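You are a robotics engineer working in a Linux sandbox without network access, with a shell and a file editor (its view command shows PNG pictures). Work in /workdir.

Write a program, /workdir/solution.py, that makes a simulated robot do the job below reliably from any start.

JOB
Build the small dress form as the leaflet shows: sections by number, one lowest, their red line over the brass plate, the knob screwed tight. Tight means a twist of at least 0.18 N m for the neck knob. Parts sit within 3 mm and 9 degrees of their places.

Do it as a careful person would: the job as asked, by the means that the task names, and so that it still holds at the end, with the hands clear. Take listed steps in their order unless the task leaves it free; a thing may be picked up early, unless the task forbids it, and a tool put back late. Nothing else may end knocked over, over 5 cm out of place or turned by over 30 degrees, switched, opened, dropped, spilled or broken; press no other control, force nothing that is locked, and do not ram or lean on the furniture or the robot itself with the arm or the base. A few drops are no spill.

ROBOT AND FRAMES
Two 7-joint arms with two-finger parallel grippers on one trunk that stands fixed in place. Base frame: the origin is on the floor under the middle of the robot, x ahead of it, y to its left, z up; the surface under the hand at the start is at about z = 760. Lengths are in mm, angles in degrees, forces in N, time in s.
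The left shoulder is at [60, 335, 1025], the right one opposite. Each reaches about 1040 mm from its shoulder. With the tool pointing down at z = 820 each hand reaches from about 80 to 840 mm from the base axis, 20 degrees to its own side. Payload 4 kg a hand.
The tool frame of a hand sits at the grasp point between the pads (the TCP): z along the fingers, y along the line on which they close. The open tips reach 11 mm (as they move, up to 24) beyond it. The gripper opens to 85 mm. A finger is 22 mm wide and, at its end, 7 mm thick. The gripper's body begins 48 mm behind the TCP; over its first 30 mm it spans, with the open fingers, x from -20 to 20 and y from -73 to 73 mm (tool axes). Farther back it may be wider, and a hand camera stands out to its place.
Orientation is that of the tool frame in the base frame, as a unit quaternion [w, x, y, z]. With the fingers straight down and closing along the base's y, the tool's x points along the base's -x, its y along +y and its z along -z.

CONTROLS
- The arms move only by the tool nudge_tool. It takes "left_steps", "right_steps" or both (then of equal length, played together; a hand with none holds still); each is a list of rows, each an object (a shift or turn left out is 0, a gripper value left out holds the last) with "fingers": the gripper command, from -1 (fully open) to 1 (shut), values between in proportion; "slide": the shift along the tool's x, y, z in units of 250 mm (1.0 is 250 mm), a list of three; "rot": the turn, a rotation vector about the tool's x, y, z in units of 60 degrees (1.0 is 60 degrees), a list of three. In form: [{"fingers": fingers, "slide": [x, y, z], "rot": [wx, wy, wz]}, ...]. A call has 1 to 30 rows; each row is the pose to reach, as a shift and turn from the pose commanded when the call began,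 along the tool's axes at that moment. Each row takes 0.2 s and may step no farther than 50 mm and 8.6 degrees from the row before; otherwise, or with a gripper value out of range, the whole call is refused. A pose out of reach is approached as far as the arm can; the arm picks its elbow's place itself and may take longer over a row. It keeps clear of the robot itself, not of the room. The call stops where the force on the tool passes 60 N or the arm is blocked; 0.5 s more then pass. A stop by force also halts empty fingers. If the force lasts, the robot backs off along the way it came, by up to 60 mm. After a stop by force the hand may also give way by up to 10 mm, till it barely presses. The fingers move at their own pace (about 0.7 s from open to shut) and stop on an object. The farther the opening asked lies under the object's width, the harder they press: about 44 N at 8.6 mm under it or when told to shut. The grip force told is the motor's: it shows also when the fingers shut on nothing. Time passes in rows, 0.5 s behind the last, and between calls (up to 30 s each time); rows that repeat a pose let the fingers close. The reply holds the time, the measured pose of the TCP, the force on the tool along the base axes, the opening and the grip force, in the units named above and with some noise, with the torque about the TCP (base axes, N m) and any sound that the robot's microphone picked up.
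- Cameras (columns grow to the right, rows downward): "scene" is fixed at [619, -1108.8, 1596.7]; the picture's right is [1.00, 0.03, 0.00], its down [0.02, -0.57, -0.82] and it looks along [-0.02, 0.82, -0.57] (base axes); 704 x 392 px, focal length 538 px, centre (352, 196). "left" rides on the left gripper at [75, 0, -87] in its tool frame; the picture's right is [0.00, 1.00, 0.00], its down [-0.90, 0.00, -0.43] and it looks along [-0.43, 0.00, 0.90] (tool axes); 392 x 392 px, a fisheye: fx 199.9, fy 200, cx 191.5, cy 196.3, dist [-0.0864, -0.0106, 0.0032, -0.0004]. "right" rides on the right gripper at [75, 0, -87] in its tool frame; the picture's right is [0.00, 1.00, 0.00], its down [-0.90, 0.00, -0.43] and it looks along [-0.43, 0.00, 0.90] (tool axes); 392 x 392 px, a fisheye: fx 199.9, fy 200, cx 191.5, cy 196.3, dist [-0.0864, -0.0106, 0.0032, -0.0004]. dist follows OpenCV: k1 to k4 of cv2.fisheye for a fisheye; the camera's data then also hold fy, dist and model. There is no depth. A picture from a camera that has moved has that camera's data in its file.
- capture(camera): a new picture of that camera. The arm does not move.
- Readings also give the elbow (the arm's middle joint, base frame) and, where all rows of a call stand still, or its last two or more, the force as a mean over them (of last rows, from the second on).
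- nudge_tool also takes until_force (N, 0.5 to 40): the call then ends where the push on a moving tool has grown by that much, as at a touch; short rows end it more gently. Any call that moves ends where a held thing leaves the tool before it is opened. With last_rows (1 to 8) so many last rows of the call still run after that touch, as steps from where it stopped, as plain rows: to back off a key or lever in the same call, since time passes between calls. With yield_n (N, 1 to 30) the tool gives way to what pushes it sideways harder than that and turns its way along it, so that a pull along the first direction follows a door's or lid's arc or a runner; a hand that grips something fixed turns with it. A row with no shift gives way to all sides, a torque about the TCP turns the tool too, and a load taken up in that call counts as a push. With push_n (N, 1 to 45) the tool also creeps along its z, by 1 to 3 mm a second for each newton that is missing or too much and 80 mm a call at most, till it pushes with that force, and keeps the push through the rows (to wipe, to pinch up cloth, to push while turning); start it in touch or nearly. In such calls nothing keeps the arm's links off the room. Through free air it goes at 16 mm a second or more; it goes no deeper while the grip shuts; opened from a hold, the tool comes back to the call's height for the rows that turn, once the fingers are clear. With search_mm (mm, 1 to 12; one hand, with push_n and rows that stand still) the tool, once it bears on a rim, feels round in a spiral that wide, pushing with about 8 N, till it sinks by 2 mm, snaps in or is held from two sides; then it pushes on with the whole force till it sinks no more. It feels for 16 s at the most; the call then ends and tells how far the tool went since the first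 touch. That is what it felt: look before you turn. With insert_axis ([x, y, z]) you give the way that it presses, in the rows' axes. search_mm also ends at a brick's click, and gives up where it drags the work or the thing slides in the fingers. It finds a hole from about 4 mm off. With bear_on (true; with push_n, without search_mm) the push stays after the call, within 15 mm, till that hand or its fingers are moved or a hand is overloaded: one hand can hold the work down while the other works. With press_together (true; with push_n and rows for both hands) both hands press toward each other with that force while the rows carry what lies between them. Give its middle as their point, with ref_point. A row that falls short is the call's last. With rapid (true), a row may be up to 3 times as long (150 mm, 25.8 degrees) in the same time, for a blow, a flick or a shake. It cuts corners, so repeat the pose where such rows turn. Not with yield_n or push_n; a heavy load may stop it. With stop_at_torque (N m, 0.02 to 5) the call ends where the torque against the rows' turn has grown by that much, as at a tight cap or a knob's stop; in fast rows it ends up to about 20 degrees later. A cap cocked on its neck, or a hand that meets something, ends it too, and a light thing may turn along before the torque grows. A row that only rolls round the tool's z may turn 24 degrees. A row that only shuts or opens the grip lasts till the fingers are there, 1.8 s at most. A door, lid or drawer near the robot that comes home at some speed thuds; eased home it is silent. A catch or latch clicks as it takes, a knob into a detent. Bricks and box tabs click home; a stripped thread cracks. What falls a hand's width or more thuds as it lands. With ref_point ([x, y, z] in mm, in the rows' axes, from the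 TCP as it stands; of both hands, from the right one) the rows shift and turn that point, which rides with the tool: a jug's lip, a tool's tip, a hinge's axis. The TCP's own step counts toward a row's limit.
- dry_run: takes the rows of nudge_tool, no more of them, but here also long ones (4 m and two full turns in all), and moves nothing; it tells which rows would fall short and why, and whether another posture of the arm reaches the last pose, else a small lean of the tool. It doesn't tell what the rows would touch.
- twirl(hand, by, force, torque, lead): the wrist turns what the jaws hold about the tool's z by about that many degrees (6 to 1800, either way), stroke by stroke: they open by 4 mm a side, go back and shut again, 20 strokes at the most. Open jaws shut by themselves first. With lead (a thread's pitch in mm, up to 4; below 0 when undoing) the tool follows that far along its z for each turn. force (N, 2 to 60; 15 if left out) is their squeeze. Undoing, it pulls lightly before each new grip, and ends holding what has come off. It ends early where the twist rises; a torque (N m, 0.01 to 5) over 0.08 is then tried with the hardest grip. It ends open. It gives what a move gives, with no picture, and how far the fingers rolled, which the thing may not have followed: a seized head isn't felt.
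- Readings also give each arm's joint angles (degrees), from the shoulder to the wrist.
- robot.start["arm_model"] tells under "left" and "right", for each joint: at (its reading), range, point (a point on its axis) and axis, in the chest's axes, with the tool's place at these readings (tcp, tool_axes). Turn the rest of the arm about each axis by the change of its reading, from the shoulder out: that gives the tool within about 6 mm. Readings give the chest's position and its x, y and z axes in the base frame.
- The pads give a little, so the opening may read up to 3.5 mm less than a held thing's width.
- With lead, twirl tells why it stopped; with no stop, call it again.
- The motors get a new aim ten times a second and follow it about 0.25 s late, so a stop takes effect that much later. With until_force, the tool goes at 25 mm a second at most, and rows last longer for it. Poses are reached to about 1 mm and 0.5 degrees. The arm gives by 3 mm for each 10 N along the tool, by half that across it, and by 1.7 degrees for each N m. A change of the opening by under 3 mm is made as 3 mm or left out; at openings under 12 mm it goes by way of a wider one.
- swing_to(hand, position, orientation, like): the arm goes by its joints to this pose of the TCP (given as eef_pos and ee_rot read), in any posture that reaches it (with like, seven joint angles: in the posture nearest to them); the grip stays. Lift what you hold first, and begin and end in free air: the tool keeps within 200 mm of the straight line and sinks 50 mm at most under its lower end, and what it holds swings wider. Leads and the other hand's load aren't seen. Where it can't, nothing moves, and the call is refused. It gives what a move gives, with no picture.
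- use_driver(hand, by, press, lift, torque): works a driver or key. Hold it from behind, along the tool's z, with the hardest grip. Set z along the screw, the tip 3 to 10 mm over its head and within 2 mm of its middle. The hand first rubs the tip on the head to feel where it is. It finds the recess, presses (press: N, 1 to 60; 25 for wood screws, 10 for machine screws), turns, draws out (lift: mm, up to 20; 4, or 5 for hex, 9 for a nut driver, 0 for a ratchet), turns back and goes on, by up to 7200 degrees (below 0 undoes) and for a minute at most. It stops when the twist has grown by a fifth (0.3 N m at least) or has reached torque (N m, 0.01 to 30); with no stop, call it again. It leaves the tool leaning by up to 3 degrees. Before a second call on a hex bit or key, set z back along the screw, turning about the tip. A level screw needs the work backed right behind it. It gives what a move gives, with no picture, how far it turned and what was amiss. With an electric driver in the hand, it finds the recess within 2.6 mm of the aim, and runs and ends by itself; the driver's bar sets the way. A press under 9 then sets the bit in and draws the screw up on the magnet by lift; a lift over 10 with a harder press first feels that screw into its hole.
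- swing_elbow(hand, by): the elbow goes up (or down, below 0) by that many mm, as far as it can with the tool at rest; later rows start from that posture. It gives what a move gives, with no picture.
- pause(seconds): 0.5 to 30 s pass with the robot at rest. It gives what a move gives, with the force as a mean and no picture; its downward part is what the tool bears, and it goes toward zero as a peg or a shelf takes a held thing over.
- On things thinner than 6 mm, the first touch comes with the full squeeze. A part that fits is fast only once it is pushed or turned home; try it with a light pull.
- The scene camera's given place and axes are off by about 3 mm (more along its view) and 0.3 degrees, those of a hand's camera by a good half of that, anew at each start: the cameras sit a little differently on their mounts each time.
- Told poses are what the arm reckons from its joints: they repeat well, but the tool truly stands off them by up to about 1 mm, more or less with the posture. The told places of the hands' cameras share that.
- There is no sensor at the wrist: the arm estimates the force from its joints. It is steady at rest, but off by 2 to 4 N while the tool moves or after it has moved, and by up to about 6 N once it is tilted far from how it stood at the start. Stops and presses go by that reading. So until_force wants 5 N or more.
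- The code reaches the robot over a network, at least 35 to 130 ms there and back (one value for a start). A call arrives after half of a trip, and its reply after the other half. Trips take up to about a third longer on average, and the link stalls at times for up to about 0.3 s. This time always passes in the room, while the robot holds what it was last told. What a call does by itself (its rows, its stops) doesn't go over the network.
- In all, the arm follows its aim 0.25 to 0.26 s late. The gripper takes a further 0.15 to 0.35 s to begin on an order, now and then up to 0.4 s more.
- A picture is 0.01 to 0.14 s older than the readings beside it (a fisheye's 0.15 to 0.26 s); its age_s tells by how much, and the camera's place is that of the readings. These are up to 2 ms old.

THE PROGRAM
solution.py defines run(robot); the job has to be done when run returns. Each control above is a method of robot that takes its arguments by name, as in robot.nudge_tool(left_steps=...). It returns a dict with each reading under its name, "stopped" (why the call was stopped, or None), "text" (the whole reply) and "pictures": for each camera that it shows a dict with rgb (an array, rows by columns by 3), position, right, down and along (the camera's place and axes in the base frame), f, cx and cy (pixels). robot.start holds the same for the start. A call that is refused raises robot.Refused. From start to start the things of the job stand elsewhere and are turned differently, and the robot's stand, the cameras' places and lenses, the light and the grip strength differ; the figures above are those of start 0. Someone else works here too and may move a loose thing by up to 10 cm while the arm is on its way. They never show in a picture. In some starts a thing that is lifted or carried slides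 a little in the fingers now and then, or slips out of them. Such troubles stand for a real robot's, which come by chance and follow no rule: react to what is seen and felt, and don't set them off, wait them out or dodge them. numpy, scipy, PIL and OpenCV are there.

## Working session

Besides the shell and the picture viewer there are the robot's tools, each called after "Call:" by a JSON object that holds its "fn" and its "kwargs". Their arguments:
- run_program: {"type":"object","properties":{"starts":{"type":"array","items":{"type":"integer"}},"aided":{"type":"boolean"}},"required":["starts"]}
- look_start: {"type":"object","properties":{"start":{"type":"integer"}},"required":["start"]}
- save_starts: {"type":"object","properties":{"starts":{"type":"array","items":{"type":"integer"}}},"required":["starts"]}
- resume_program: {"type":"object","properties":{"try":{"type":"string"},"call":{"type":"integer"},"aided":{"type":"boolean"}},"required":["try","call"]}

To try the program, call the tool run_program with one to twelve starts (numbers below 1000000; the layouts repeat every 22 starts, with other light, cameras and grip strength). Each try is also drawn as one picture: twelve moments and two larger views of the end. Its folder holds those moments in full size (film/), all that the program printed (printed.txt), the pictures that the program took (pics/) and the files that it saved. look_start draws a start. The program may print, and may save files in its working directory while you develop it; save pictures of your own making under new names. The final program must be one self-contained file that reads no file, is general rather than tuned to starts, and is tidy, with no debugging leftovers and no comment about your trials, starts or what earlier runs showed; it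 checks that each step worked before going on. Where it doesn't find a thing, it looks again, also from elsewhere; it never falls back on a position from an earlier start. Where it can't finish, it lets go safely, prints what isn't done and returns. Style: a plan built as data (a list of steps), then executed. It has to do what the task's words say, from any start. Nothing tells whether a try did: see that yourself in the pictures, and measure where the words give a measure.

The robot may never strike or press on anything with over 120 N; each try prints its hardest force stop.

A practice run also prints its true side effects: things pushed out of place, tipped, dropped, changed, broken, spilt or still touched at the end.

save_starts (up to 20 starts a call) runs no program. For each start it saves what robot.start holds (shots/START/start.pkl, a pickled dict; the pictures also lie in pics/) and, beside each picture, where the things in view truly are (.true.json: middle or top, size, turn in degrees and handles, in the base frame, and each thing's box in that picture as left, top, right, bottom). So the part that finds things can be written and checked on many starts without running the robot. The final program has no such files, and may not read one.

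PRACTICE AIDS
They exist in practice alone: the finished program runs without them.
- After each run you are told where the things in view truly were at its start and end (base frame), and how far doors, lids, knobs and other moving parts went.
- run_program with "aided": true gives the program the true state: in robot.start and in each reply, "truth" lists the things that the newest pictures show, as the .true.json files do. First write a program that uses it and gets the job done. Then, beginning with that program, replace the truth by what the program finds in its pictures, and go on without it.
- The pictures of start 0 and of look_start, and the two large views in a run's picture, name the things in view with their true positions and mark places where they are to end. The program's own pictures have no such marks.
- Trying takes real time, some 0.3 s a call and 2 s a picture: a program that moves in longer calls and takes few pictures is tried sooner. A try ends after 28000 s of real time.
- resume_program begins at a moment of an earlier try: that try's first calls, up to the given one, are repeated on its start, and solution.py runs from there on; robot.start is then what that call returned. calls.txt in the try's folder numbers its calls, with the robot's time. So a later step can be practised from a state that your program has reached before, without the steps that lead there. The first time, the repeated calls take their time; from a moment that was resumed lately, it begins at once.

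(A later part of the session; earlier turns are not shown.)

```bash
cd /workdir; cat src/d_hand.py src/f_eyes.py; cat tools/dev.py
```

```text
# ---------------------------------------------------------------- one hand of the robot

class Hand:
    """Moves one arm and keeps its latest readings."""

    def __init__(self, robot, side, planner, readings):
        self.robot, self.side, self.planner, self.readings = robot, side, planner, readings
        self.arm = planner.arms[side]
        self.aim = self.pose        # the pose last commanded
        self.load = np.zeros((0, 3))
        self.parked = False

    @property
    def pose(self):
        w, x, y, z = self.readings[self.side + "_ee_rot"]
        return frame(Rotation.from_quat((x, y, z, w)).as_matrix(), self.readings[self.side + "_eef_pos"])

    @property
    def joints(self):
        return np.array(self.readings[self.side + "_joint angles"], float)

    @property
    def gap(self):
        return self.readings[self.side + "_finger_gap"]

    @property
    def force(self):
        return np.array(self.readings[self.side + "_wrist_force"], float)

    @property
    def torque(self):
        return np.array(self.readings[self.side + "_ft_torque"], float)

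    def call(self, control, **arguments):
        reply = getattr(self.robot, control)(**arguments)
        self.readings.update(reply)
        return reply

    def picture(self):
        return self.call("capture", camera=self.side)["pictures"][self.side]

    def through(self, poses, opening=None, **options):
        """Goes through poses, one row each.  Returns why it was stopped, or None."""
        stopped = None
        while len(poses) and not stopped:
            batch, poses = poses[:30], poses[30:]
            steps = np.linalg.inv(self.aim) @ batch
            turns = Rotation.from_matrix(steps[:, :3, :3]).as_rotvec(degrees=True)
            rows = [{"slide": (step[:3, 3] / 250).tolist(), "rot": (spin / 60).tolist()}
                    for step, spin in zip(steps, turns)]
            if opening is not None:
                rows[0]["fingers"] = float(np.clip(1 - opening / 42.6, -1, 1))
            stopped = self.call("nudge_tool", **{self.side + "_steps": rows}, **options)["stopped"]
            arrived = np.linalg.norm(self.pose[:3, 3] - batch[-1, :3, 3]) < 8
            self.aim = batch[-1] if arrived and not stopped and "push_n" not in options else self.pose
        return stopped

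    def go(self, pose, step=30, **options):
        """Goes straight to a pose."""
        return self.through(between(self.aim, pose, step, 7), **options)

    def pass_freely(self, poses, opening=None):
        """Goes through poses where nothing should be in the way."""
        stopped = self.through(poses, opening)
        if stopped or np.linalg.norm(self.pose[:3, 3] - poses[-1, :3, 3]) > 4:
            raise Trouble(f"the {self.side} hand did not arrive: {stopped}")

    def go_freely(self, pose, step=30, opening=None):
        self.pass_freely(between(self.aim, pose, step, 7), opening)

    def feel(self, pose, force=7, step=5):
        """Goes slowly toward a pose till it touches something.  Tells whether it did."""
        return bool(self.go(pose, step, until_force=force))

    def grip(self, opening):
        self.through(np.array([self.aim] * 2), opening)

    def swing(self, joints, pose=None):
        """Goes by the joints to a posture, in pieces whose arcs the robot accepts."""
        track = np.linspace(self.joints, joints, 9)
        arc = self.arm.forward(track)[0]
        pose = arc[-1] if pose is None else pose
        bulge = np.linalg.norm(arc[:, :3, 3] - np.linspace(arc[0, :3, 3], arc[-1, :3, 3], 9), axis=1).max()
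        sag = min(arc[0, 2, 3], arc[-1, 2, 3]) - arc[:, 2, 3].min()
        if bulge < 130 and sag < 30:
            x, y, z, w = Rotation.from_matrix(pose[:3, :3]).as_quat().tolist()
            try:
                stopped = self.call("swing_to", hand=self.side, position=pose[:3, 3].tolist(),
                                    orientation=[w, x, y, z], like=joints.tolist())["stopped"]
            except self.robot.Refused:
                if np.abs(track[-1] - track[0]).max() < 20:
                    return self.go_freely(pose)
            else:
                self.aim = self.pose if stopped else pose
                if stopped:
                    raise Trouble(f"the {self.side} arm was stopped: {stopped}")
                return
        self.swing(track[4])
        self.swing(joints, pose)

    def travel(self, visit):
        """Goes round everything to the first pose of a visit."""
        self.parked = False
        points = np.concatenate([hand_points(int(self.gap)), self.load])
        poses = self.planner.glide(self.side, self.joints, self.aim, visit.poses, points) if len(self.load) else None
        if poses is not None:
            return self.pass_freely(poses)
        for i in np.argsort(swing_time(self.joints, visit.entry) + visit.cost)[:4]:
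            way = self.planner.way(self.side, self.joints, visit.entry[i], points)
            if way:
                for joints in way[:-1]:
                    self.swing(joints)
                return self.swing(way[-1], visit.poses[0])
        raise Trouble(f"no free way for the {self.side} arm")

    def park(self):
        if not self.parked:
            sign = np.sign(self.arm.shoulder[1])
            pose = frame(leaning(20 * sign, 0), np.multiply(PARK, (1, sign, 1)))
            self.travel(self.planner.visit(self.side, [pose], 85))
            self.parked = True




class Hands(dict):
    """Both hands.  One works at a time, while the other is parked."""

    def __init__(self, robot, planner):
        readings = dict(robot.start)
        super().__init__({side: Hand(robot, side, planner, readings) for side in SIDES})

    @property
    def joints(self):
        return {side: hand.joints for side, hand in self.items()}

    def change_cost(self, side):
        return 5 * sum(not hand.parked for hand in self.values() if hand.side != side)

    def effort(self, side, visit):
        return (swing_time(self[side].joints, visit.entry) + visit.cost).min() + self.change_cost(side)

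    def ready(self, side):
        for hand in self.values():
            if hand.side != side:
                hand.park()
        return self[side]

    def lift(self):
        for hand in self.values():
            if hand.pose[2, 3] < PARK[2] - 30:
                hand.go_freely(shifted(hand.aim, (PARK[2] - 20 - hand.aim[2, 3]) * Z))
# ---------------------------------------------------------------- keeping track of the things

SURVEY = [(400, 320), (640, 320), (880, 320), (880, 80), (640, 80), (400, 80),
          (400, -160), (640, -160), (880, -160), (880, -400), (640, -400), (400, -400)]
OVERVIEW = [(780, -250), (780, 250), (600, 0), (900, 0)]
LOOSE = ("foot", "block", "pole") + STACK + ("knob",)
SYMMETRY = {"spacer": 90, "neck": 90, "block": 90, "knob": 1e-3}


class Eyes:
    """Finds the things with the cameras and keeps the planner's places up to date."""

    def __init__(self, robot, planner, hands):
        self.robot, self.planner, self.hands = robot, planner, hands
        self.places = planner.places
        self.mounts = {camera: np.zeros(6) for camera in SIDES + ("scene",)}

    def view(self, hand, picture=None):
        view = View(hand.side, picture or hand.picture(), self.mounts[hand.side])
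        view.hide_gripper(hand.pose, hand.gap)
        return view

    def masked(self, view):
        """The view without the leaflet's pictures and without the form."""
        board = leaflet_board(box_points((-215, 215), (-152, 152), (0, 0), spacing=40))
        view.hide(placed(lying_pose("leaflet", self.places["leaflet"]), board))
        if self.planner.built:
            foot = lying_pose("foot", self.places["foot"])
            view.hide(placed(foot, ring_points(132, 132, (0, 12))))
            view.hide(placed(foot, ring_points(16, 16, (0, STUD_TIP - TABLE))))
            for name in self.planner.built[1:]:
                view.hide(placed(shifted(foot, (seat_height(name) - TABLE) * Z), part_points(name)))
        return view

    def look_at(self, xy, distance=280, turned=0):
        """A view of a spot on the table from above, or None if no camera gets there."""
        options = self.planner.lookouts(np.append(xy, TABLE + 23), distance, turned)
        side, visit = min(options, default=(None, None), key=lambda option: self.hands.effort(*option))
        if side is None:
            return None
        hand = self.hands.ready(side)
        hand.travel(visit)
        return self.view(hand)

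    def survey(self):
        """Finds the leaflet from high up, then everything else from closer."""
        start = self.robot.start["pictures"]
        scene = View("scene", start["scene"], self.mounts["scene"])
        views = [self.view(self.hands[side], start[side]) for side in SIDES]
        self.hands.lift()
        for count, xy in enumerate(OVERVIEW, 1):
            views += filter(None, [self.look_at(xy, 450)])
            if count >= 2:
                place, score = find_leaflet(views + [scene])
                if score > 0.24:
                    break
        else:
            raise Trouble("the leaflet was not found")
        self.places["leaflet"] = place
        for xy in SURVEY:
            if clearance(np.array([[*xy, TABLE]]), solids_of("leaflet", place)) > -40:
                views += filter(None, [self.look_at(xy)])
        self.places["leaflet"], _ = climbed(leaflet_scores(views, cues_of("leaflet")[1:2]), place, (3, 3, 1))
        views = [self.masked(view) for view in views]
        groups = settled([sighting for view in views for sighting in sightings_in(view)])
        calibrate(list(groups.values()), self.mounts)
        for name, (best, *_) in groups.items():
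            self.places[name], _ = fitted(sharpest(views, name, best.place, 3), name, best.place, (1, 1, 2))
        place, score = find_pole(views)
        if score > 0.45:
            self.places["pole"] = place
        for name in LOOSE:
            if name not in self.places:
                self.search(name)
        self.planner.known_table = [place[:2] for place in self.places.values()]

    def note(self, name, place):
        """Takes a new place for a thing, and forgets whatever was thought to lie there."""
        if name in self.places:
            old = self.places[name][2]
            place = np.append(place[:2], old + wrapped(place[2] - old, SYMMETRY.get(name, 360)))
        for other in LOOSE[3:]:
            if other in self.places and clearance(np.append(self.places[other][:2], TABLE)[None], solids_of(name, place)) < 0:
                del self.places[other]
        self.places[name] = place

    def notice(self, view, wanted):
        """Brings the places up to date from a close view.  Tells whether it shows the wanted thing."""
        view, seen = self.masked(view), False
        fixed = self.planner.built + ["foot"] if self.planner.built else []
        for name, (best, *_) in settled([one for one in sightings_in(view) if one.name not in fixed]).items():
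            shift = np.linalg.norm(best.place[:2] - self.places[name][:2]) if name in self.places else 100
            if best.weight > (0.6 if shift < 6 else 0.25) and shift < 140 and (name == wanted or best.score > 0.8):
                self.note(name, best.place)
                seen |= name == wanted
        if wanted == "pole":
            place, score = find_pole([view])
            seen = score > 0.45
            if seen:
                self.note("pole", place)
        return seen

    def search(self, name, near=None):
        """Looks for a thing, first where it was last, then all over the table from several sides."""
        spots = np.array(SURVEY, float)
        if near is not None:
            spots = np.vstack([near, spots[np.argsort(np.linalg.norm(spots - near, axis=1))]])
        for offset, turned in (((0, 0), 0), ((110, -110), 50)):
            for xy in spots + offset:
                view = self.look_at(xy, turned=turned)
                if view and self.notice(view, name):
                    return
        raise Trouble(f"the {name} was not found")

    def in_hand(self, hand, name, held):
        """The pose in the tool frame of the part in the hand, as the camera shows it."""
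        view, pose, height = self.view(hand), hand.pose @ held, SHAPES[name].height
        top = pose[:3, 3] + height * pose[:3, 2]
        view.hide(placed(pose, grid_points((-6, 6), (-6, 6), 0)))
        pose, score = refitted_pose(view, cues_of(name), pose, top, hand.pose[:3, 1], (1.5, 1.5, 0, 2, 0))
        if score < 0.35:
            raise Trouble(f"the {name} does not lie right in the hand")
        return np.linalg.inv(hand.pose) @ pose


# ======== development logging (not part of the final program)
import pickle,sys as _sys
NAMES={'form foot':'foot','form pole':'pole','hem spacer':'spacer','form neck':'neck','neck knob':'knob','leaflet':'leaflet','pole block':'block',**{n+' section':n for n in SECTIONS}}
np.set_printoptions(precision=1,suppress=True,linewidth=200)
LOG=[]; TR={}; NOW={}; OUT=open('log.txt','w'); CALLS=[0]
def log(*a): print(*a,file=OUT,flush=True)
def stack():
    f=_sys._getframe(2); o=[]
    while f:
        if f.f_code.co_name in ('survey','search','corrected','take','set_down','drag','recover','lower','in_hand','let_go','park','screw','travel','thread','insert','sits','tighten','engage'): o.append(f.f_code.co_name)
        f=f.f_back
    return '<'.join(o[:2])
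def tplace(n,t): return np.array([*t['centre'][:2],t['yaw']-(90 if n=='pole' else 0)],float)
_call=Hand.call
def call(self,control,**a):
    r=_call(self,control,**a); s=self.side; CALLS[0]+=1
    if control=='capture':
        c=a['camera']; NOW.clear(); NOW.update({NAMES.get(t['name'],t['name']):t for t in r.get('truth') or []}); TR.update(NOW)
        LOG.append(dict(tag=stack(),cam=c,pic=r['pictures'][c],truth=r.get('truth'),pose=self.pose,gap=self.gap,clock=self.readings['clock'],places={k:v.copy() for k,v in self.planner.places.items()},built=list(self.planner.built),mounts={k:v.copy() for k,v in JOB[0].eyes.mounts.items()},move=JOB[0].move and (JOB[0].move.name,JOB[0].move.grasp.held)))
        log('   #%d pic %d'%(CALLS[0],len(LOG)-1),stack())
    else:
        log('   #%d'%CALLS[0],f"{r['clock']:.0f}",s[0],control[:5],stack(),self.pose[:3,3],'F',self.force,'gap',self.gap,self.readings[s+'_gripper_force'],'J',self.joints.round().astype(int),(r['stopped'] or '')[:70])
    return r
Hand.call=call
JOB=[None]
def wrap(cls,name,after):
    f=getattr(cls,name)
    def g(self,*a,**k):
        r=f(self,*a,**k); after(self,r,*a); return r
    setattr(cls,name,g)
def err(n,p):
    if n not in TR: return '?'
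    e=p-tplace(n,TR[n]); e[2]=wrapped(e[2],SYMMETRY.get(n,360)); return e
wrap(Job,'__init__',lambda s,r,*a:JOB.__setitem__(0,s))
wrap(Job,'choose',lambda s,m,n:log('MOVE',m.name,m.kind,m.side,np.round(lean_of(m.grasp.pose))))
wrap(Eyes,'survey',lambda s,r:log('SURVEY',' '.join(f'{n[:4]}{err(n,p)}' for n,p in s.places.items())))
wrap(Eyes,'notice',lambda s,r,v,n:log('NOTICE',n,r,err(n,s.places[n]) if n in s.places else '', 'wrong:',[(k,err(k,p)) for k,p in s.places.items() if k in NOW and np.abs(err(k,p)).max()>7]))
def _ih(s,held,hand,n,old):
    p=hand.pose@held; q=hand.pose@old; h=SHAPES[n].height
    log('INHAND',n,'change',(p[:3,3]-q[:3,3])@turn(Z,lean_of(hand.pose)[0]),round(wrapped(heading_of(p[:3,0])-heading_of(q[:3,0])),1),'err',err(n,place_of(n,p)),n in NOW and (round(p[2,3]+h/2-TR[n]['centre'][2],1),TR[n]['tilt']))
wrap(Eyes,'in_hand',_ih)
_rp=refitted_pose
def refitted_pose(*a):
    r=_rp(*a); log('REFIT score %.2f'%r[1]); return r
wrap(Job,'lower',lambda s,o,hand,m,held,*a:log('SEATED',m.name,'offset',o[:2],'height %.1f'%((hand.pose@held)[2,3]-m.target[2,3])))
def _after(s,r,n):
    h=[h for h in s.hands.values() if not h.parked][0]; h.picture(); log('AFTER',n,[(k,NOW[k]['centre'],NOW[k]['yaw'],NOW[k]['tilt']) for k in (n,'pole','foot') if k in NOW])
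if DEV_AFTER: wrap(Job,'thread',_after); wrap(Job,'insert',_after)
_T=Trouble.__init__
def _ti(self,*a): log('TROUBLE',*a); _T(self,*a)
Trouble.__init__=_ti
_run=run
def run(robot):
    try: _run(robot)
    finally: pickle.dump(LOG,open('shots.pkl','wb'))
```

```bash
cd /workdir; cat src/e_see.py
```

```text
# ---------------------------------------------------------------- how the things look

# A cue is a set of points on a thing, in its own frame.  With a pattern, the picture's values there should
# follow that pattern.  Without, the points come in pairs, and the first of a pair should have the higher value,
# by about the contrast or more; alternatives to a pair are combined.
Cue = namedtuple("Cue", "channel points pattern contrast combine", defaults=(None, 0.1, np.max))

TOP_FACES = {"hem": (44, 28.5), "hip": (41.8, 27.5), "belly": (33.7, 23.2), "waist": (32, 22.8),
             "rib": (36.3, 25.3), "bust": (41.5, 24.1), "shoulder": (26.5, 15.3)}
DIGITS = {      # strokes, from the hole's middle
    "hem": [(15, 3.8), (19.2, 6.4), (19.2, -6.1), (14.7, -6.1), (23.6, -6.1)],
    "hip": [(15.2, 3.3), (16.5, 5.6), (19, 6.3), (21.7, 5.4), (22.5, 3), (21.3, 0.5), (16.5, -3.5), (15.2, -6),
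            (23.5, -6)],
    "belly": [(15, 3.8), (16.5, 5.7), (19, 6.3), (21.7, 5.4), (22.4, 3.2), (21, 0.8), (18, 0.3), (21.3, -0.5),
              (22.8, -3), (21.8, -5.4), (19, -6.3), (16.3, -5.6), (15, -3.5)],
    "waist": [(21.2, -6.7), (21.2, 6.5), (20, 6.3), (14.5, -3), (24, -3)],
    "rib": [(22.7, 6.2), (16.3, 6.2), (15.8, 0.3), (19.5, 1.7), (22, 0.6), (23, -2.2), (22, -5.2), (19, -6.3),
            (16.3, -5.5), (15.2, -3.8)],
    "bust": [(22.3, 4.5), (19.5, 6.3), (16.7, 5), (15.3, 0), (16.3, -4.7), (19, -6.3), (21.8, -5.2), (22.8, -2.3),
             (22, 0.5), (19.5, 1.6), (15.8, -0.5)],
    "shoulder": [(13, 4.3), (19.3, 4.3), (16.8, -0.5), (15.7, -5)],
}
HOLE = 11.0


def grid_points(xs, ys, z):
    return np.stack(np.meshgrid(xs, ys, [z]), -1).reshape(-1, 3)


def outline(half_x, half_y, z, power=2.0, margin=1.8, count=36):
    """Pairs of points inside and outside a superellipse."""
    ring = direction((np.arange(count) + 0.5) * 360 / count)
    ring /= (np.abs(ring) ** power).sum(1, keepdims=True) ** (1 / power)
    normal = np.sign(ring) * np.abs(ring) ** (power - 1) / (half_x, half_y, 1)
    normal *= margin / np.linalg.norm(normal, axis=1, keepdims=True)
    edge = ring * (half_x, half_y, 0) + z * Z
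    return np.array([[edge - normal], [edge + normal]])


def hole_cue(z):
    points = grid_points(*[np.linspace(-8.4, 8.4, 13)] * 2, z)
    return Cue("light", points, -np.prod(1 + np.tanh((HOLE / 2 - np.abs(points[:, :2])) / 1.2), axis=1))


def digit_cue(name):
    corners = np.array(DIGITS[name])
    ink = np.linspace(corners[:-1], corners[1:], 12).reshape(-1, 2)
    points = grid_points(*[np.arange(low - 2.5, high + 3, 1.4) for low, high in zip(ink.min(0), ink.max(0))],
                         SHAPES[name].height)
    distance = np.linalg.norm(points[:, None, :2] - ink, axis=2).min(1)
    return Cue("light", points, -np.exp(-(distance / 1.9) ** 2))


def silhouette_cue(radius, levels, power, contrast):
    """A dark prism ends against the table with its lower edge on one side and its upper edge on the other."""
    rims = [outline(radius, radius, z, power, 2.5)[::-1] for z in levels]
    return Cue("light", np.concatenate(rims, axis=1), None, contrast)


def pole_cues():
    """Its top is greyer than the table on both sides and beyond its ends; its collar stands out from it."""
    top = np.linspace(-119, 109, 30)[:, None] * Z - 5 * X
    ends = grid_points([-5], (-2.5, 0, 2.5), 0)
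    rim = 12.5 * direction(np.array([105, 125, 235, 255])) + COLLAR_AT * Z
    return [Cue("grey", np.array([[top - 2.5 * Y, top + 2.5 * Y], [top - 9 * Y, top + 9 * Y]]), None, 0.15, np.min),
            Cue("grey", np.array([[np.vstack([ends - 119 * Z, ends + 109 * Z])],
                                  [np.vstack([ends - 127 * Z, ends * (0, 3, 0) + 126 * Z])]])),
            Cue("edge", np.array([[rim, rim], [rim + 16 * Z, rim - 16 * Z]]), None, 0.05, np.min)]


def leaflet_board(points):
    """Points on the leaflet's board, given across it and up it from its middle."""
    _, width, height = SHAPES["leaflet"]
    up = np.array([0, LEAFLET_LEAN, height]) / np.hypot(LEAFLET_LEAN, height)
    return points[..., :1] * X + points[..., 1:2] * up + (0, (LEAFLET_LEAN - width) / 2, height / 2)


@lru_cache(maxsize=None)
def cues_of(name):
    length, _, height = SHAPES[name]
    if name in SECTIONS:
        return [hole_cue(height), digit_cue(name), Cue("yellow", outline(*TOP_FACES[name], height, 2.4), None, 0.08)]
    if name == "neck":
        return [hole_cue(height), Cue("yellow", outline(11.7, 11.7, height))]
    if name in ("spacer", "block"):
        return [hole_cue(height), silhouette_cue(length / 2, (1, height), 2 if name == "spacer" else 20, 0.15)]
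    if name == "foot":
        return [hole_cue(height), silhouette_cue(63, (1, 7), 2, 0.3),
                Cue("yellow", outline(15, 7.5, 17, 8, 2.5, 24) - 43 * Y, None, 0.25)]
    if name == "knob":
        return [silhouette_cue(length / 2, (1, 15), 2, 0.3)]
    if name == "pole":
        return pole_cues()
    narrow, wide = (leaflet_board(outline(length / 2, 148, 0, 12, margin)) for margin in (6, 25))
    return [Cue("grey", wide), Cue("grey", narrow), Cue("busy", wide, None, 0.02)]


# ---------------------------------------------------------------- pictures

class View:
    """A picture with its camera.  Whatever hides the table is blanked out."""

    def __init__(self, camera, picture, mount):
        self.camera, self.picture, self.mount = camera, picture, mount
        self.told_axes = np.array([picture["right"], picture["down"], picture["along"]], float)
        red, green, blue = np.log(picture["rgb"].astype(np.float32) + 12).transpose(2, 0, 1)
        edge = sum(ndimage.gaussian_gradient_magnitude(layer, 0.7) for layer in (green, blue - red))
        self.channels = {"light": green, "grey": cv2.GaussianBlur(blue - red, (0, 0), 0.6),
                         "yellow": 2 * green - 1.5 * blue, "edge": edge, "busy": cv2.GaussianBlur(edge, (0, 0), 3)}
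        self.fisheye = picture.get("model") == "fisheye"
        if self.fisheye:
            rows, columns = np.indices(green.shape)
            self.blank(np.hypot(rows - rows.mean(), columns - columns.mean()) > 0.49 * len(rows))

    @property
    def position(self):
        return self.picture["position"] + self.mount[:3] @ self.told_axes

    @property
    def axes(self):
        return Rotation.from_rotvec(self.mount[3:] @ self.told_axes).apply(self.told_axes)

    def blank(self, mask):
        for layer in self.channels.values():
            layer[mask] = np.nan

    def hide(self, points):
        """Blanks out what lies behind the convex body that these points span."""
        mask = np.zeros(self.picture["rgb"].shape[:2], np.uint8)
        pixels = np.clip(np.stack(self.project(points), -1), -2000, 2000)
        cv2.fillConvexPoly(mask, cv2.convexHull(pixels.round().astype(np.int32)), 1)
        self.blank(mask > 0)

    def hide_gripper(self, pose, gap):
        tip, pad = tip_reach(gap), gap / 2
        finger = box_points((-12, 12), (pad - 0.5, pad + 8), (tip - 38, tip + 1))
        lever = np.vstack([box_points((-16, 16), (pad + 2, pad + 24), (tip - 56, tip - 36)),
                           box_points((-18, 18), (8, 70), (-78, -57))])
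        for body in (finger, lever, box_points((-20, 20), (0, 45), (-80, -53))):
            self.hide(placed(pose, body))
            self.hide(placed(pose, body * (1, -1, 1)))

    def project(self, points):
        x, y, z = np.moveaxis(((points - self.position) @ self.axes.T).astype(np.float32), -1, 0)
        if self.fisheye:
            radius = np.hypot(x, y) + 1e-6
            angle = np.minimum(np.arctan2(radius, z), 1.5)
            k1, k2, k3, k4 = map(float, self.picture["dist"])
            square = angle * angle
            scale = angle * (1 + square * (k1 + square * (k2 + square * (k3 + square * k4)))) / radius
        else:
            scale = 1 / np.maximum(z, 1)
        focal_x, focal_y = float(self.picture["f"]), float(self.picture.get("fy", self.picture["f"]))
        return float(self.picture["cx"]) + focal_x * scale * x, float(self.picture["cy"]) + focal_y * scale * y

    def sample(self, channel, points):
        """Values at points (any number of rows of them); NaN where they are not seen."""
        columns, rows = self.project(points.reshape(len(points), -1, 3))
        values = cv2.remap(self.channels[channel], columns, rows, cv2.INTER_LINEAR, borderValue=np.nan)
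        return values.reshape(points.shape[:-1])

    def sharpness(self, points):
        """Pixels to a square mm of a level face."""
        offset = self.position - points
        return self.picture["f"] ** 2 * offset[..., 2] / np.linalg.norm(offset, axis=-1) ** 3

    def agreement(self, cue, poses):
        """How well a cue is borne out for each pose of its thing: 1 at best, and less if much of it is hidden."""
        values = self.sample(cue.channel, placed(poses, cue.points.reshape(-1, 3)))
        if cue.pattern is None:
            high, low = np.moveaxis(values.reshape(len(poses), *cue.points.shape[:-1]), 1, 0)
            steps = cue.combine(high - low, axis=1)
            steps /= np.hypot(steps, cue.contrast)
            return np.nansum(steps, 1) / np.maximum(np.isfinite(steps).sum(1), 0.7 * steps.shape[1])
        seen = np.isfinite(values)
        count = np.maximum(seen.sum(1, keepdims=True), 1)
        values, pattern = np.exp(np.nan_to_num(values)) * seen, cue.pattern * seen
        level = values.sum(1, keepdims=True) / count + 1
        values, pattern = (values / level - 1) * seen, (pattern - pattern.sum(1, keepdims=True) / count) * seen
        spread = np.sqrt(((values ** 2).sum(1) + 0.03 ** 2 * count[:, 0]) * (pattern ** 2).sum(1)) + 1e-6
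        return (values * pattern).sum(1) / spread * np.minimum(seen.mean(1) / 0.6, 1)

    def score(self, cues, poses):
        agreements = np.array([self.agreement(cue, poses) for cue in cues])
        return 0.6 * agreements.mean(0) + 0.4 * agreements.min(0)


def climbed(score, start, steps, rounds=4):
    """The best values near the start, and their score, by a search with shrinking steps."""
    moves = np.array(list(product(*[(0, -step, step) if step else (0,) for step in steps])))
    best = np.array(start, float)
    for _ in range(rounds):
        for _ in range(6):
            scores = score(best + moves)
            best += moves[scores.argmax()]
            if scores.argmax() == 0:
                break
        moves = moves / 2
    return best, scores.max()


def scores_of(views, name, places):
    """How well the views show the thing at each of some places close together."""
    poses = lying_pose(name, places.T)
    return np.average([view.score(cues_of(name), poses) for view in views], axis=0,
                      weights=[view.sharpness(poses[0, :3, 3]) for view in views])


def fitted(views, name, place, steps, rounds=4):
    """The place near a guess at which the thing suits the views best, and its score."""
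    return climbed(lambda places: scores_of(views, name, places), place, steps, rounds)


# ---------------------------------------------------------------- finding things

Sighting = namedtuple("Sighting", "name place score weight view")
HOLED = STACK + ("foot", "block")
SURE = 0.7      # the score from which a sighting is believed


def dark_spots(view, size, z, on_table):
    """Middles of the dark spots of about this size on the level z; if asked, only those in bright surroundings."""
    reach = 1.3 * (view.position[2] - z)
    steps = np.arange(-reach, reach, size / 7)
    points = grid_points(view.position[0] + steps, view.position[1] + steps, z).reshape(len(steps), -1, 3)
    light = view.sample("light", points)
    ring = np.zeros((13, 13), np.uint8)
    cv2.circle(ring, (6, 6), 6, 1)
    smooth = cv2.blur(np.nan_to_num(light, nan=9), (3, 3))
    around = cv2.erode(smooth, ring)
    depth = np.where(np.isnan(light), 0, around - smooth)
    spots = (depth == cv2.dilate(depth, np.ones((11, 11), np.uint8))) & (depth > 0.17)
    if on_table:
        spots &= cv2.filter2D(smooth, -1, ring / ring.sum()) > np.nanpercentile(view.channels["light"], 85) - 0.6
    return points[spots]


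def sightings_in(view, least=0.55):
    """The things with a hole, and the knob, as far as they show in one view."""
    found = []
    for names, size, z in ((HOLED, HOLE, TABLE + 23), (("knob",), 28, TABLE + 10)):
        for spot in dark_spots(view, size, z, on_table="knob" in names):
            guesses = []
            for name in names:
                top = z if name == "knob" else TABLE + SHAPES[name].height
                x, y, _ = view.position + (spot - view.position) * (top - view.position[2]) / (z - view.position[2])
                places = np.array([(x, y, yaw) for yaw in range(0, 360, 6)])
                scores = scores_of([view], name, places)
                guesses.append((scores.max(), name, places[scores.argmax()]))
            fits = [(*fitted([view], name, place, (1, 1, 3 * (name != "knob"))), name)
                    for score, name, place in sorted(guesses, key=lambda guess: -guess[0])[:4] if score > least - 0.2]
            place, score, name = max(fits, key=lambda fit: fit[1], default=(None, 0, None))
            if score > least:
                found.append(Sighting(name, place, score, view.sharpness(spot), view))
    return found


def settled(sightings):
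    """For each thing, the sightings that agree on its place, the best first.  No two things share a place."""
    def worth(sighting):
        return sighting.weight * (sighting.score - 0.55) ** 2

    sightings = sorted(sightings, key=worth, reverse=True)
    groups = [[other for other in sightings if other.name == one.name
               and np.linalg.norm(other.place[:2] - one.place[:2]) < 10] for one in sightings]
    found, taken = {}, []
    for group in sorted(groups, key=lambda group: -sum(map(worth, group))):
        name, place, score, weight, _ = group[0]
        if name not in found and score > SURE and weight > 0.17 and clearance(lying_pose(name, place)[None, :3, 3], taken) > 6:
            found[name] = group
            taken += solids_of(name, place)
    return found


def calibrate(groups, mounts):
    """Corrects the hand cameras' mounts so that all sightings of each thing fall on one place."""
    count = 12 + 2 * len(groups)
    rows = [np.diag(1 / np.tile([1.8] * 3 + [np.radians(0.2)] * 3, 2)) @ np.eye(12, count)]
    values = [-rows[0][:, :12] @ np.concatenate([mounts[side] for side in SIDES])]
    for i, group in enumerate(groups):
        for name, place, score, weight, view in group:
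            if score > SURE and name != "knob":
                sight = np.append(place[:2], TABLE + SHAPES[name].height) - view.position
                onto_level = (np.eye(3) - np.outer(sight, Z) / sight[2])[:2]
                row, first = np.zeros((2, count)), 6 * SIDES.index(view.camera)
                row[:, first:first + 6] = -onto_level @ np.vstack([view.axes, np.cross(view.axes, sight)]).T
                row[:, 12 + 2 * i:14 + 2 * i] = np.eye(2)
                noise = np.hypot(0.6, 0.3 / np.sqrt(weight))
                rows.append(row / noise)
                values.append(place[:2] / noise)
    rows, values = np.vstack(rows), np.concatenate(values)
    guess = np.linalg.lstsq(rows, values)[0]
    changes = optimize.least_squares(lambda x: rows @ x - values, guess, lambda x: rows, loss="soft_l1").x
    for side, change in zip(SIDES, changes[:12].reshape(2, 6)):
        mounts[side] += change


def sharpest(views, name, place, count):
    """The views that show most of a thing in most detail."""
    points = placed(lying_pose(name, place), part_points(name))[None]
    detail = [(np.isfinite(view.sample("light", points)) * view.sharpness(points)).mean() for view in views]
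    return [views[i] for i in np.argsort(detail)[::-1][:count] if detail[i] > 0.4 * max(detail)]


def find_pole(views):
    """Place and score of the pole: the best of the grey streaks on the table, either way round."""
    pitch = 2.5
    xs, ys = np.arange(150, 1200, pitch), np.arange(-750, 750, pitch)
    points = grid_points(xs, ys, TABLE + 15).reshape(len(ys), len(xs), 3)
    streaks, weights = np.zeros((2, len(ys), len(xs)), np.float32)
    for view in views:
        grey = view.sample("grey", points)
        weight = np.isfinite(grey) * view.sharpness(points) ** 2
        ridges = cv2.morphologyEx(np.nan_to_num(grey, nan=9), cv2.MORPH_TOPHAT, np.ones((8, 8), np.uint8))
        streaks += weight * np.minimum(ridges, 0.3)
        weights += weight
    streaks /= weights + 0.003
    guesses, reach = [], int(120 / pitch)
    for yaw in range(0, 180, 3):
        line = np.zeros((2 * reach + 1,) * 2, np.float32)
        end = reach * direction(yaw)[:2]
        cv2.line(line, np.round(reach - end).astype(int).tolist(), np.round(reach + end).astype(int).tolist(), 1)
        response = cv2.filter2D(streaks, -1, line / line.sum())
        guesses.append((response.max(), *points.reshape(-1, 3)[response.argmax(), :2], yaw))
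    fits = []
    for _, x, y, yaw in sorted(guesses, reverse=True)[:5]:
        chosen = sharpest(views, "pole", (x, y, yaw), 4)
        for heading in (yaw, yaw + 180) if chosen else ():
            offsets = grid_points(np.arange(-72, 73, 4), (-3, 0, 3), 0) @ turn(Z, heading).T
            places = offsets + (x, y, heading)
            start = places[scores_of(chosen, "pole", places).argmax()]
            fits.append(fitted(chosen, "pole", start, (3, 3, 1.5), 4))
    return max(fits, key=lambda fit: fit[1], default=(None, 0))


def leaflet_scores(views, cues):
    return lambda places: np.mean([view.score(cues, lying_pose("leaflet", places.T)) for view in views], axis=0)


def find_leaflet(views):
    """Place and score of the leaflet, which stands facing the robot's side of the table."""
    cues = cues_of("leaflet")
    places = np.array(list(product(range(600, 1100, 30), range(-600, 700, 30), range(-150, -29, 10))), float)
    starts = places[np.argsort(-leaflet_scores(views, cues[:1])(places))[:12]]
    place, score = max((climbed(leaflet_scores(views, cues), start, (12, 12, 4)) for start in starts),
                       key=lambda fit: fit[1])
    return climbed(leaflet_scores(views, cues[:2]), place, (6, 6, 2))[0], score


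def refitted_pose(view, cues, pose, pivot, axis, steps):
    """A pose shifted, turned about the vertical and tipped about an axis so that it suits the view; and its score."""
    def poses(changes):
        spin = turn(Z, changes[:, 3]) @ turn(axis, changes[:, 4])
        return frame(spin, pivot + changes[:, :3] - spin @ pivot) @ pose

    starts = np.array(list(product(*[step * np.arange(-4, 5) for step in steps[:2]], [0], [0], [0])))
    start = starts[view.score(cues, poses(starts)).argmax()]
    change, score = climbed(lambda changes: view.score(cues, poses(changes)), start, steps)
    return poses(change[None])[0], score
```

```bash
cd /workdir; ls runs/024_start2; cut -c1-190 runs/024_start2/log.txt | sed -n 1,140p | grep -v 'survey' 
```

```text
calls.txt
film
film.png
log.txt
pics
printed.txt
shots.pkl
solution.py
   #2 9 l swing travel<park [ 320.   520.3 1120.2] F [-0.7  0.5  0.3] gap 85.2 0.1 J [-32   1   4  92   0  87  16] 
SURVEY leaf[-0.9 -2.  -0.2] foot[ 0.5 -1.9  0.6] spac[ 0.4 -2.3  3.5] knob[ 0.5 -2.8 -0. ] bloc[ 0.1 -1.1 -1.1] bust[ 3.  -0.4  1.2] hip[-0.2 -1.8 -0.9] wais[ 0.1 -1.2  0. ] bell[ 0.7 -3.   
MOVE pole mount right [256.  20.]
   #29 59 r swing travel<insert [ 732.9 -267.2  859.1] F [-2.1 -3.3 -1. ] gap 85.2 0.0 J [  18   73   34   17  -14   99 -110] 
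   #30 pic 13 corrected<insert
NOTICE pole True [ 0.1 -0.3 -0.1] wrong: []
MOVE pole mount right [76.  0.]
   #31 67 r swing travel<insert [ 754.8 -300.6  850. ] F [-0.7 -1.1 -0.4] gap 85.2 0.1 J [ 8 66  8 32  1 83 -1] 
   #32 71 r swing travel<insert [ 731.3 -269.1  856.1] F [-1.6 -1.4  0.4] gap 85.2 0.1 J [  1  61 -13  41  11  78  66] 
   #33 pic 14 corrected<insert
NOTICE pole True [ 2.  -2.5 -0.1] wrong: []
   #34 73 r nudge take<insert [ 734.1 -271.6  818.7] F [-1.8 -2.4  0.1] gap 28.3 0.0 J [  1  64 -12  43  11  74  66] 
   #35 75 r nudge take<insert [ 733.4 -271.4  786.1] F [-1.3 -2.5  0.8] gap 28.3 0.1 J [  1  66 -12  45  12  71  66] 
   #36 77 r nudge take<insert [ 733.3 -271.3  786.4] F [-1.9 -2.   0.9] gap 10.0 22.3 J [  1  66 -12  45  12  71  66] 
   #37 78 r nudge insert [ 733.5 -271.5  856.5] F [-1.4 -1.6 -2.6] gap 10.0 22.4 J [  1  62 -12  40  11  79  67] 
   #38 83 r swing travel<insert [ 838.7 -220.3 1077.2] F [-0.1 -2.9 -1.2] gap 10.0 23.0 J [-24  45 -46  74  22  16  52] 
   #39 86 r swing travel<insert [644.5 -16.4 957.9] F [-0.6 -1.8 -2.7] gap 10.0 22.7 J [-30  73 -62 108  57 -25  39] 
   #40 88 r swing travel<insert [573.8 -42.4 950.6] F [ 0.7 -2.  -2.6] gap 10.0 22.6 J [-34  81 -58 123  53 -46  39] 
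   #41 89 r nudge lower<insert [574.3 -42.5 911.1] F [ 0.8 -1.7 -2.6] gap 10.0 22.8 J [-34  86 -54 121  57 -47  40] 
   #42 91 r nudge lower<insert [573.2 -42.1 903.6] F [ 1.2 -0.6 -1.6] gap 10.0 22.3 J [-34  87 -54 120  59 -48  40] stopped in row 4 (right hand): the force on the tool changed by as muc
   #43 92 r nudge lower<insert [577.2 -41.4 907.5] F [ 0.5 -1.9 -2.7] gap 10.0 23.3 J [-34  86 -54 120  58 -47  39] 
   #44 93 r nudge lower<insert [577.  -41.1 903.4] F [ 0.7 -1.7 -1.1] gap 10.0 22.1 J [-34  88 -54 119  59 -48  39] stopped in row 3 (right hand): the force on the tool changed by as muc
   #45 94 r nudge lower<insert [575.3 -40.3 906.9] F [ 1.2 -2.8 -1.4] gap 10.0 22.7 J [-33  86 -54 120  56 -47  40] 
   #46 95 r nudge lower<insert [574.8 -40.2 903.6] F [ 0.  -2.4 -0.8] gap 10.0 22.7 J [-33  86 -54 120  57 -48  40] stopped in row 4 (right hand): the force on the tool changed by as muc
   #47 96 r nudge lower<insert [573.9 -40.1 907.5] F [ 0.8 -1.3 -2.8] gap 10.0 22.7 J [-33  86 -54 121  56 -48  40] 
   #48 98 r nudge lower<insert [572.8 -40.1 878.7] F [-2.2 -0.6  1.5] gap 10.0 22.6 J [-33  90 -52 119  60 -48  40] 
TROUBLE the pole found no seat
   #49 100 r nudge recover [573.2 -40.5 950.2] F [-0.5 -1.7 -3.3] gap 10.0 22.8 J [-34  80 -57 123  52 -47  38] 
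   #50 105 r nudge travel<recover [ 733.9 -271.7  855.2] F [-2.5 -1.6 -3. ] gap 10.0 22.6 J [ -9  71 -63  38  58  90  52] 
   #51 106 r nudge set_down<recover [ 733.9 -271.5  799.8] F [-1.8 -2.9 -2.9] gap 10.0 22.6 J [-10  75 -63  42  60  84  49] 
   #52 107 r nudge set_down<recover [ 733.4 -271.5  786.4] F [-1.5 -1.5  1.2] gap 10.0 22.8 J [-10  76 -62  43  60  83  49] stopped in row 4 (right hand): the force on the tool changed by as
   #53 109 r nudge let_go<set_down [ 733.4 -271.6  786.4] F [-1.6 -1.8  1.8] gap 28.3 0.0 J [-11  76 -62  43  60  83  49] 
   #54 110 r nudge let_go<set_down [ 733.7 -272.4  855.7] F [-1.3 -0.9 -0.1] gap 28.3 0.1 J [-10  71 -63  39  57  89  52] 
   #55 112 r nudge let_go<set_down [ 733.6 -272.3  856.5] F [-1.5 -1.3 -0.3] gap 85.2 0.1 J [-10  71 -63  39  57  89  52] 
MOVE pole mount right [76.  0.]
   #56 114 r swing travel<insert [ 733.7 -271.   856.3] F [-1.4 -0.9  0.5] gap 85.2 0.1 J [ -6  66 -40  39  36  83  58] 
   #57 pic 15 corrected<insert
NOTICE pole True [-0.3 -4.6 -0.2] wrong: []
   #58 116 r nudge take<insert [ 732.8 -279.3  818.6] F [-1.7 -2.3 -0.3] gap 28.1 0.0 J [ -7  68 -39  43  36  78  57] 
   #59 118 r nudge take<insert [ 733.7 -279.9  786.5] F [-1.1 -1.9 -0.1] gap 28.1 0.1 J [ -7  70 -38  44  37  75  56] 
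   #60 120 r nudge take<insert [ 733.5 -279.4  786.5] F [-0.3 -1.4 -0.4] gap 10.0 23.1 J [ -7  70 -38  44  37  75  56] 
   #61 121 r nudge insert [ 732.9 -279.2  855.8] F [-2.1 -1.4 -2.3] gap 10.0 22.1 J [ -6  65 -38  40  35  82  58] 
   #62 126 r nudge travel<insert [574.1 -42.3 951.2] F [ 0.5 -2.4 -2.4] gap 10.0 22.7 J [-41  98 -76 123  34 -29  69] 
   #63 127 r nudge lower<insert [574.2 -42.1 911.3] F [ 0.4 -1.6 -2.4] gap 10.0 23.0 J [-42 104 -73 120  40 -27  70] 
   #64 129 r nudge lower<insert [572.7 -41.  877.1] F [-1.2  1.  -0.5] gap 10.0 23.3 J [-43 110 -72 118  45 -24  70] 
TROUBLE the pole found no seat
   #65 131 r nudge recover [573.5 -41.1 951.1] F [ 0.5 -2.1 -4. ] gap 10.0 22.5 J [-41  98 -75 123  34 -29  69] 
   #66 135 r nudge travel<recover [ 733.6 -281.1  859. ] F [-0.3 -1.8 -2.2] gap 10.0 22.3 J [ -6  65 -38  40  35  82  58] 
   #67 136 r nudge set_down<recover [ 734.2 -281.1  803.4] F [-1.7 -2.3 -2. ] gap 10.0 22.5 J [ -7  68 -37  44  35  76  57] 
   #68 137 r nudge set_down<recover [ 734.2 -281.2  787.1] F [-1.4 -1.1 -0.5] gap 10.0 22.8 J [ -7  69 -36  45  36  74  56] 
   #69 139 r nudge let_go<set_down [ 734.2 -281.3  787.3] F [-1.5 -1.   1. ] gap 28.3 0.1 J [ -7  69 -36  45  36  74  56] 
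   #70 140 r nudge let_go<set_down [ 734.  -281.1  859.9] F [-0.1 -2.5 -1.5] gap 28.3 0.1 J [ -6  64 -37  40  34  82  58] 
TROUBLE the right hand did not arrive: None
   #71 141 r nudge let_go<recover [ 734.  -281.1  859.4] F [-0.3 -2.1 -0.7] gap 28.3 0.0 J [ -6  65 -37  40  34  82  58] 
   #72 142 r nudge let_go<recover [ 734.1 -281.1  859.5] F [-0.1 -2.2 -0.6] gap 28.3 0.0 J [ -6  64 -37  40  34  82  58] 
   #73 144 r nudge let_go<recover [ 734.1 -281.1  859.5] F [-0.1 -2.2 -0.8] gap 85.2 0.2 J [ -6  64 -37  40  34  82  58] 
   #74 146 r swing travel<search [ 694.6 -307.1  959.8] F [-1.  -2.6 -0.9] gap 85.2 0.0 J [-11  41 -17  66   2  62  39] 
   #75 pic 16 search<insert
NOTICE pole True [ 0.2 -1.3  0.4] wrong: []
MOVE pole mount right [75.  0.]
   #76 150 r swing travel<insert [ 736.4 -277.9  856. ] F [-0.4 -2.2  0.7] gap 85.2 0.1 J [  0  63 -15  38  13  80  66] 
   #77 pic 17 corrected<insert
NOTICE pole True [-0.8 -5.8  0.9] wrong: []
   #78 152 r nudge take<insert [ 736.3 -282.6  818.2] F [-0.7 -2.  -0.3] gap 27.6 0.0 J [ -1  64 -15  42  14  75  66] 
   #79 154 r nudge take<insert [ 735.8 -282.6  786.4] F [-1.  -1.7  0.5] gap 27.6 0.1 J [ -1  66 -15  44  14  71  66] 
   #80 155 r nudge take<insert [ 735.8 -282.6  786.5] F [-0.5 -1.4  0.2] gap 10.0 22.7 J [ -1  66 -15  44  14  71  66] 
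   #81 157 r nudge insert [ 735.4 -282.5  856. ] F [-2.  -2.  -3.1] gap 10.0 23.2 J [  0  62 -15  39  13  80  67] 
   #82 160 r swing travel<insert [ 857.9  -99.7 1182.2] F [-1.  -3.  -3.7] gap 10.0 22.5 J [  7  47 -24  30  14  58  86] 
   #83 162 r swing travel<insert [844.8 -95.  923.8] F [ 0.8 -1.9 -3.1] gap 10.0 23.0 J [-12  62 -49  65  33  22  62] 
   #84 165 r swing travel<insert [ 690.8  -18.2 1008.1] F [ 0.8 -0.8 -2.7] gap 10.0 22.8 J [-32  78 -75 100  54 -13  38] 
   #85 167 r swing travel<insert [573.9 -41.9 950.9] F [ 0.8 -2.4 -1.8] gap 10.0 23.0 J [-34  80 -58 123  53 -46  39] 
   #86 169 r nudge lower<insert [574.6 -42.1 910.5] F [ 1.1 -0.8 -1.7] gap 10.0 23.3 J [-34  86 -54 120  57 -47  40] 
   #87 170 r nudge lower<insert [573.9 -41.8 903.5] F [ 0.9 -1.5 -0.4] gap 10.0 22.4 J [-34  87 -54 120  58 -47  40] stopped in row 4 (right hand): the force on the tool changed by as muc
   #88 171 r nudge lower<insert [576.7 -42.5 906.8] F [ 0.7 -2.5 -2.4] gap 10.0 22.9 J [-34  86 -54 120  58 -47  39] 
   #89 172 r nudge lower<insert [576.2 -42.  903.2] F [ 0.8 -2.1 -0.8] gap 10.0 23.1 J [-34  87 -54 120  59 -47  39] stopped in row 4 (right hand): the force on the tool changed by as muc
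   #90 173 r nudge lower<insert [575.3 -39.8 907.4] F [-0.3 -2.4 -2.7] gap 10.0 22.3 J [-33  86 -54 120  57 -47  40] 
   #91 175 r nudge lower<insert [574.3 -39.7 878.5] F [-2.3 -1.6  2.5] gap 10.0 22.8 J [-33  90 -52 118  61 -48  39] 
TROUBLE the pole found no seat
   #92 178 r nudge recover [574.4 -39.5 950.6] F [-1.3 -2.5 -4. ] gap 10.0 22.3 J [-34  80 -57 123  52 -47  38] 
   #93 182 r nudge travel<recover [ 734.7 -283.4  856.3] F [-0.5 -2.6 -2.9] gap 10.0 22.5 J [-11  71 -63  39  58  89  52] 
   #94 183 r nudge set_down<recover [ 735.4 -284.   801.9] F [-0.6 -1.5 -3.5] gap 10.0 22.5 J [-12  75 -63  43  60  84  50] 
   #95 184 r nudge set_down<recover [ 735.2 -284.2  786.1] F [-2.4 -2.5  1.1] gap 10.0 22.4 J [-12  76 -62  44  60  82  50] 
   #96 186 r nudge let_go<set_down [ 735.  -283.9  784.6] F [-1.9 -1.6  0.1] gap 28.3 0.0 J [-12  76 -62  44  60  82  49] 
   #97 187 r nudge let_go<set_down [ 735.3 -283.4  857.9] F [-1.6 -2.4 -0.1] gap 28.3 0.0 J [-11  71 -64  39  59  89  52] 
   #98 189 r nudge let_go<set_down [ 735.3 -283.2  857.4] F [-1.8 -2.5  0.1] gap 85.2 0.1 J [-11  71 -64  39  59  89  52] 
MOVE pole mount right [76.  0.]
   #99 191 r swing travel<insert [ 736.1 -282.4  856.3] F [-0.6 -1.3 -0.3] gap 85.2 0.1 J [ -6  66 -40  38  36  83  59] 
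   #100 pic 18 corrected<insert
NOTICE pole True [-0.1 -4.1 -0.4] wrong: []
   #101 193 r nudge take<insert [ 736.3 -286.8  818.1] F [-1.5 -2.3  0.3] gap 28.1 0.0 J [ -7  68 -39  42  36  78  58] 
   #102 195 r nudge take<insert [ 736.5 -286.8  785.8] F [ 0.1 -1.8  0. ] gap 28.1 0.1 J [ -8  70 -38  43  36  75  57] 
   #103 197 r nudge take<insert [ 736.3 -286.8  785.9] F [-0.5 -2.   0.3] gap 10.0 23.0 J [ -8  70 -38  43  36  75  57] 
   #104 198 r nudge insert [ 736.7 -286.7  856.2] F [-2.2 -2.1 -3. ] gap 10.0 22.7 J [ -6  66 -38  38  34  83  59] 
   #105 203 r nudge travel<insert [574.2 -42.  951.5] F [ 0.4 -2.  -2.7] gap 10.0 22.7 J [-41  98 -76 123  34 -29  70] 
   #106 204 r nudge lower<insert [573.9 -42.  910.5] F [ 0.5 -1.5 -3.3] gap 10.0 23.1 J [-42 104 -74 120  40 -27  70] 
   #107 205 r nudge lower<insert [574.1 -41.8 900.6] F [ 0.1 -2.1 -0.8] gap 10.0 23.1 J [-42 107 -73 120  42 -26  70] stopped in row 4 (right hand): the force on the tool changed by as muc
   #108 206 r nudge lower<insert [574.9 -42.6 905.1] F [ 0.8 -0.8 -2.8] gap 10.0 22.5 J [-44 107 -76 117  44 -17  67] 
   #109 208 r nudge lower<insert [574.5 -42.3 900.6] F [ 0.3 -2.  -1.4] gap 10.0 22.5 J [-44 108 -76 117  45 -17  68] stopped in row 3 (right hand): the force on the tool changed by as muc
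   #110 209 r nudge lower<insert [573.8 -40.9 904.5] F [ 0.6 -2.4 -2.9] gap 10.0 23.6 J [-40 104 -70 123  38 -36  72] 
   #111 210 r nudge lower<insert [573.1 -41.4 900.7] F [ 0.9 -2.8 -0.2] gap 10.0 23.1 J [-40 105 -70 123  39 -36  72] stopped in row 3 (right hand): the force on the tool changed by as muc
   #112 211 r nudge lower<insert [574.  -41.1 903.7] F [-0.3 -1.8 -3. ] gap 10.0 23.0 J [-42 105 -72 120  42 -27  69] 
   #113 212 r nudge lower<insert [574.5 -42.2 900.8] F [ 0.3 -2.  -1.3] gap 10.0 22.9 J [-42 105 -72 120  42 -27  69] stopped in row 3 (right hand): the force on the tool changed by as muc
   #114 214 r nudge lower<insert [575.3 -42.1 904.5] F [ 2.  -2.  -3.7] gap 10.0 22.9 J [-45 110 -80 113  49  -7  63] 
   #115 215 r nudge lower<insert [575.7 -42.5 900.1] F [-0.1 -1.8 -1.1] gap 10.0 22.7 J [-45 111 -80 113  50  -6  63] stopped in row 3 (right hand): the force on the tool changed by as muc
   #116 216 r nudge lower<insert [572.5 -40.4 903.2] F [ 0.2 -1.7 -3. ] gap 10.0 23.0 J [-37 104 -69 125  36 -46  75] 
   #117 218 r nudge lower<insert [572.5 -40.8 900.7] F [-0.2 -1.2  0.2] gap 10.0 22.8 J [-37 104 -68 125  37 -45  75] stopped in row 3 (right hand): the force on the tool changed by as muc
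   #118 219 r nudge lower<insert [575.  -41.6 904.4] F [ 0.6 -2.5 -2.5] gap 10.0 23.1 J [-42 103 -72 118  48 -24  61] 
   #119 220 r nudge lower<insert [574.5 -41.9 900.3] F [ 0.7 -2.5 -0.7] gap 10.0 22.4 J [-42 104 -72 118  49 -24  61] stopped in row 3 (right hand): the force on the tool changed by as muc
   #120 221 r nudge lower<insert [573.5 -41.4 903.6] F [-0.9 -2.4 -2.9] gap 10.0 22.4 J [-40 101 -68 122  44 -35  65] 
   #121 222 r nudge lower<insert [573.7 -40.8 900.4] F [ 0.6 -1.9 -0.9] gap 10.0 22.8 J [-40 102 -68 121  44 -35  65] stopped in row 4 (right hand): the force on the tool changed by as muc
   #122 224 r nudge lower<insert [577.1 -43.5 904.1] F [ 0.6 -1.8 -2.6] gap 10.0 22.7 J [-45 116 -88 110  64   6  51] 
   #123 225 r nudge lower<insert [576.9 -43.5 899.7] F [ 0.2 -2.4  0.2] gap 10.0 22.9 J [-45 117 -88 109  64   7  52] stopped in row 4 (right hand): the force on the tool changed by as muc
   #124 228 r nudge lower<insert [571.9 -39.6 903.4] F [ 0.5 -3.  -3.2] gap 10.0 22.8 J [-33 102 -66 128  35 -56  75] 
```

```bash
cd /workdir; grep -n 'lower<insert' runs/024_start2/log.txt | grep stopped | sed -n 6,90p | awk -F'[][]' '{split($1,a," "); printf "%s(%s) ", a[2], $2}' | tr -s ' '; echo; grep -v '^   #' runs/024_start2/log.txt | cut -c1-150 | tail -12; ls runs/024_start2/film
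```

```text
#107(574.1 -41.8 900.6) #109(574.5 -42.3 900.6) #111(573.1 -41.4 900.7) #113(574.5 -42.2 900.8) #115(575.7 -42.5 900.1) #117(572.5 -40.8 900.7) #119(574.5 -41.9 900.3) #121(573.7 -40.8 900.4) #123(576.9 -43.5 899.7) #125(571.5 -39.2 900.3) #127(574.2 -42.4 900.1) #143(573.5 -41.7 900.5) #145(575.1 -42.8 900.3) #147(573.2 -41.3 900.6) #149(574.1 -41.7 900.3) #151(575.9 -42.2 900.2) #153(571.8 -40.5 900.4) #155(575.2 -42.5 900.3) #157(574.2 -41.3 900.1) #159(576.3 -43.7 900.2) #161(571.3 -37.8 897.7) #163(574.1 -42.9 900. ) 
TROUBLE the pole found no seat
TROUBLE the right hand did not arrive: None
NOTICE pole True [ 0.2 -1.3  0.4] wrong: []
MOVE pole mount right [75.  0.]
NOTICE pole True [-0.8 -5.8  0.9] wrong: []
TROUBLE the pole found no seat
MOVE pole mount right [76.  0.]
NOTICE pole True [-0.1 -4.1 -0.4] wrong: []
TROUBLE the pole does not go in
MOVE pole mount right [76.  0.]
NOTICE pole True [ 0.9 -6.  -0.8] wrong: []
TROUBLE the pole does not go in
00_0s.png
01_22s.png
02_41s.png
03_67s.png
04_86s.png
05_105s.png
06_135s.png
07_162s.png
08_193s.png
09_228s.png
10_267s.png
11_303s.png
```

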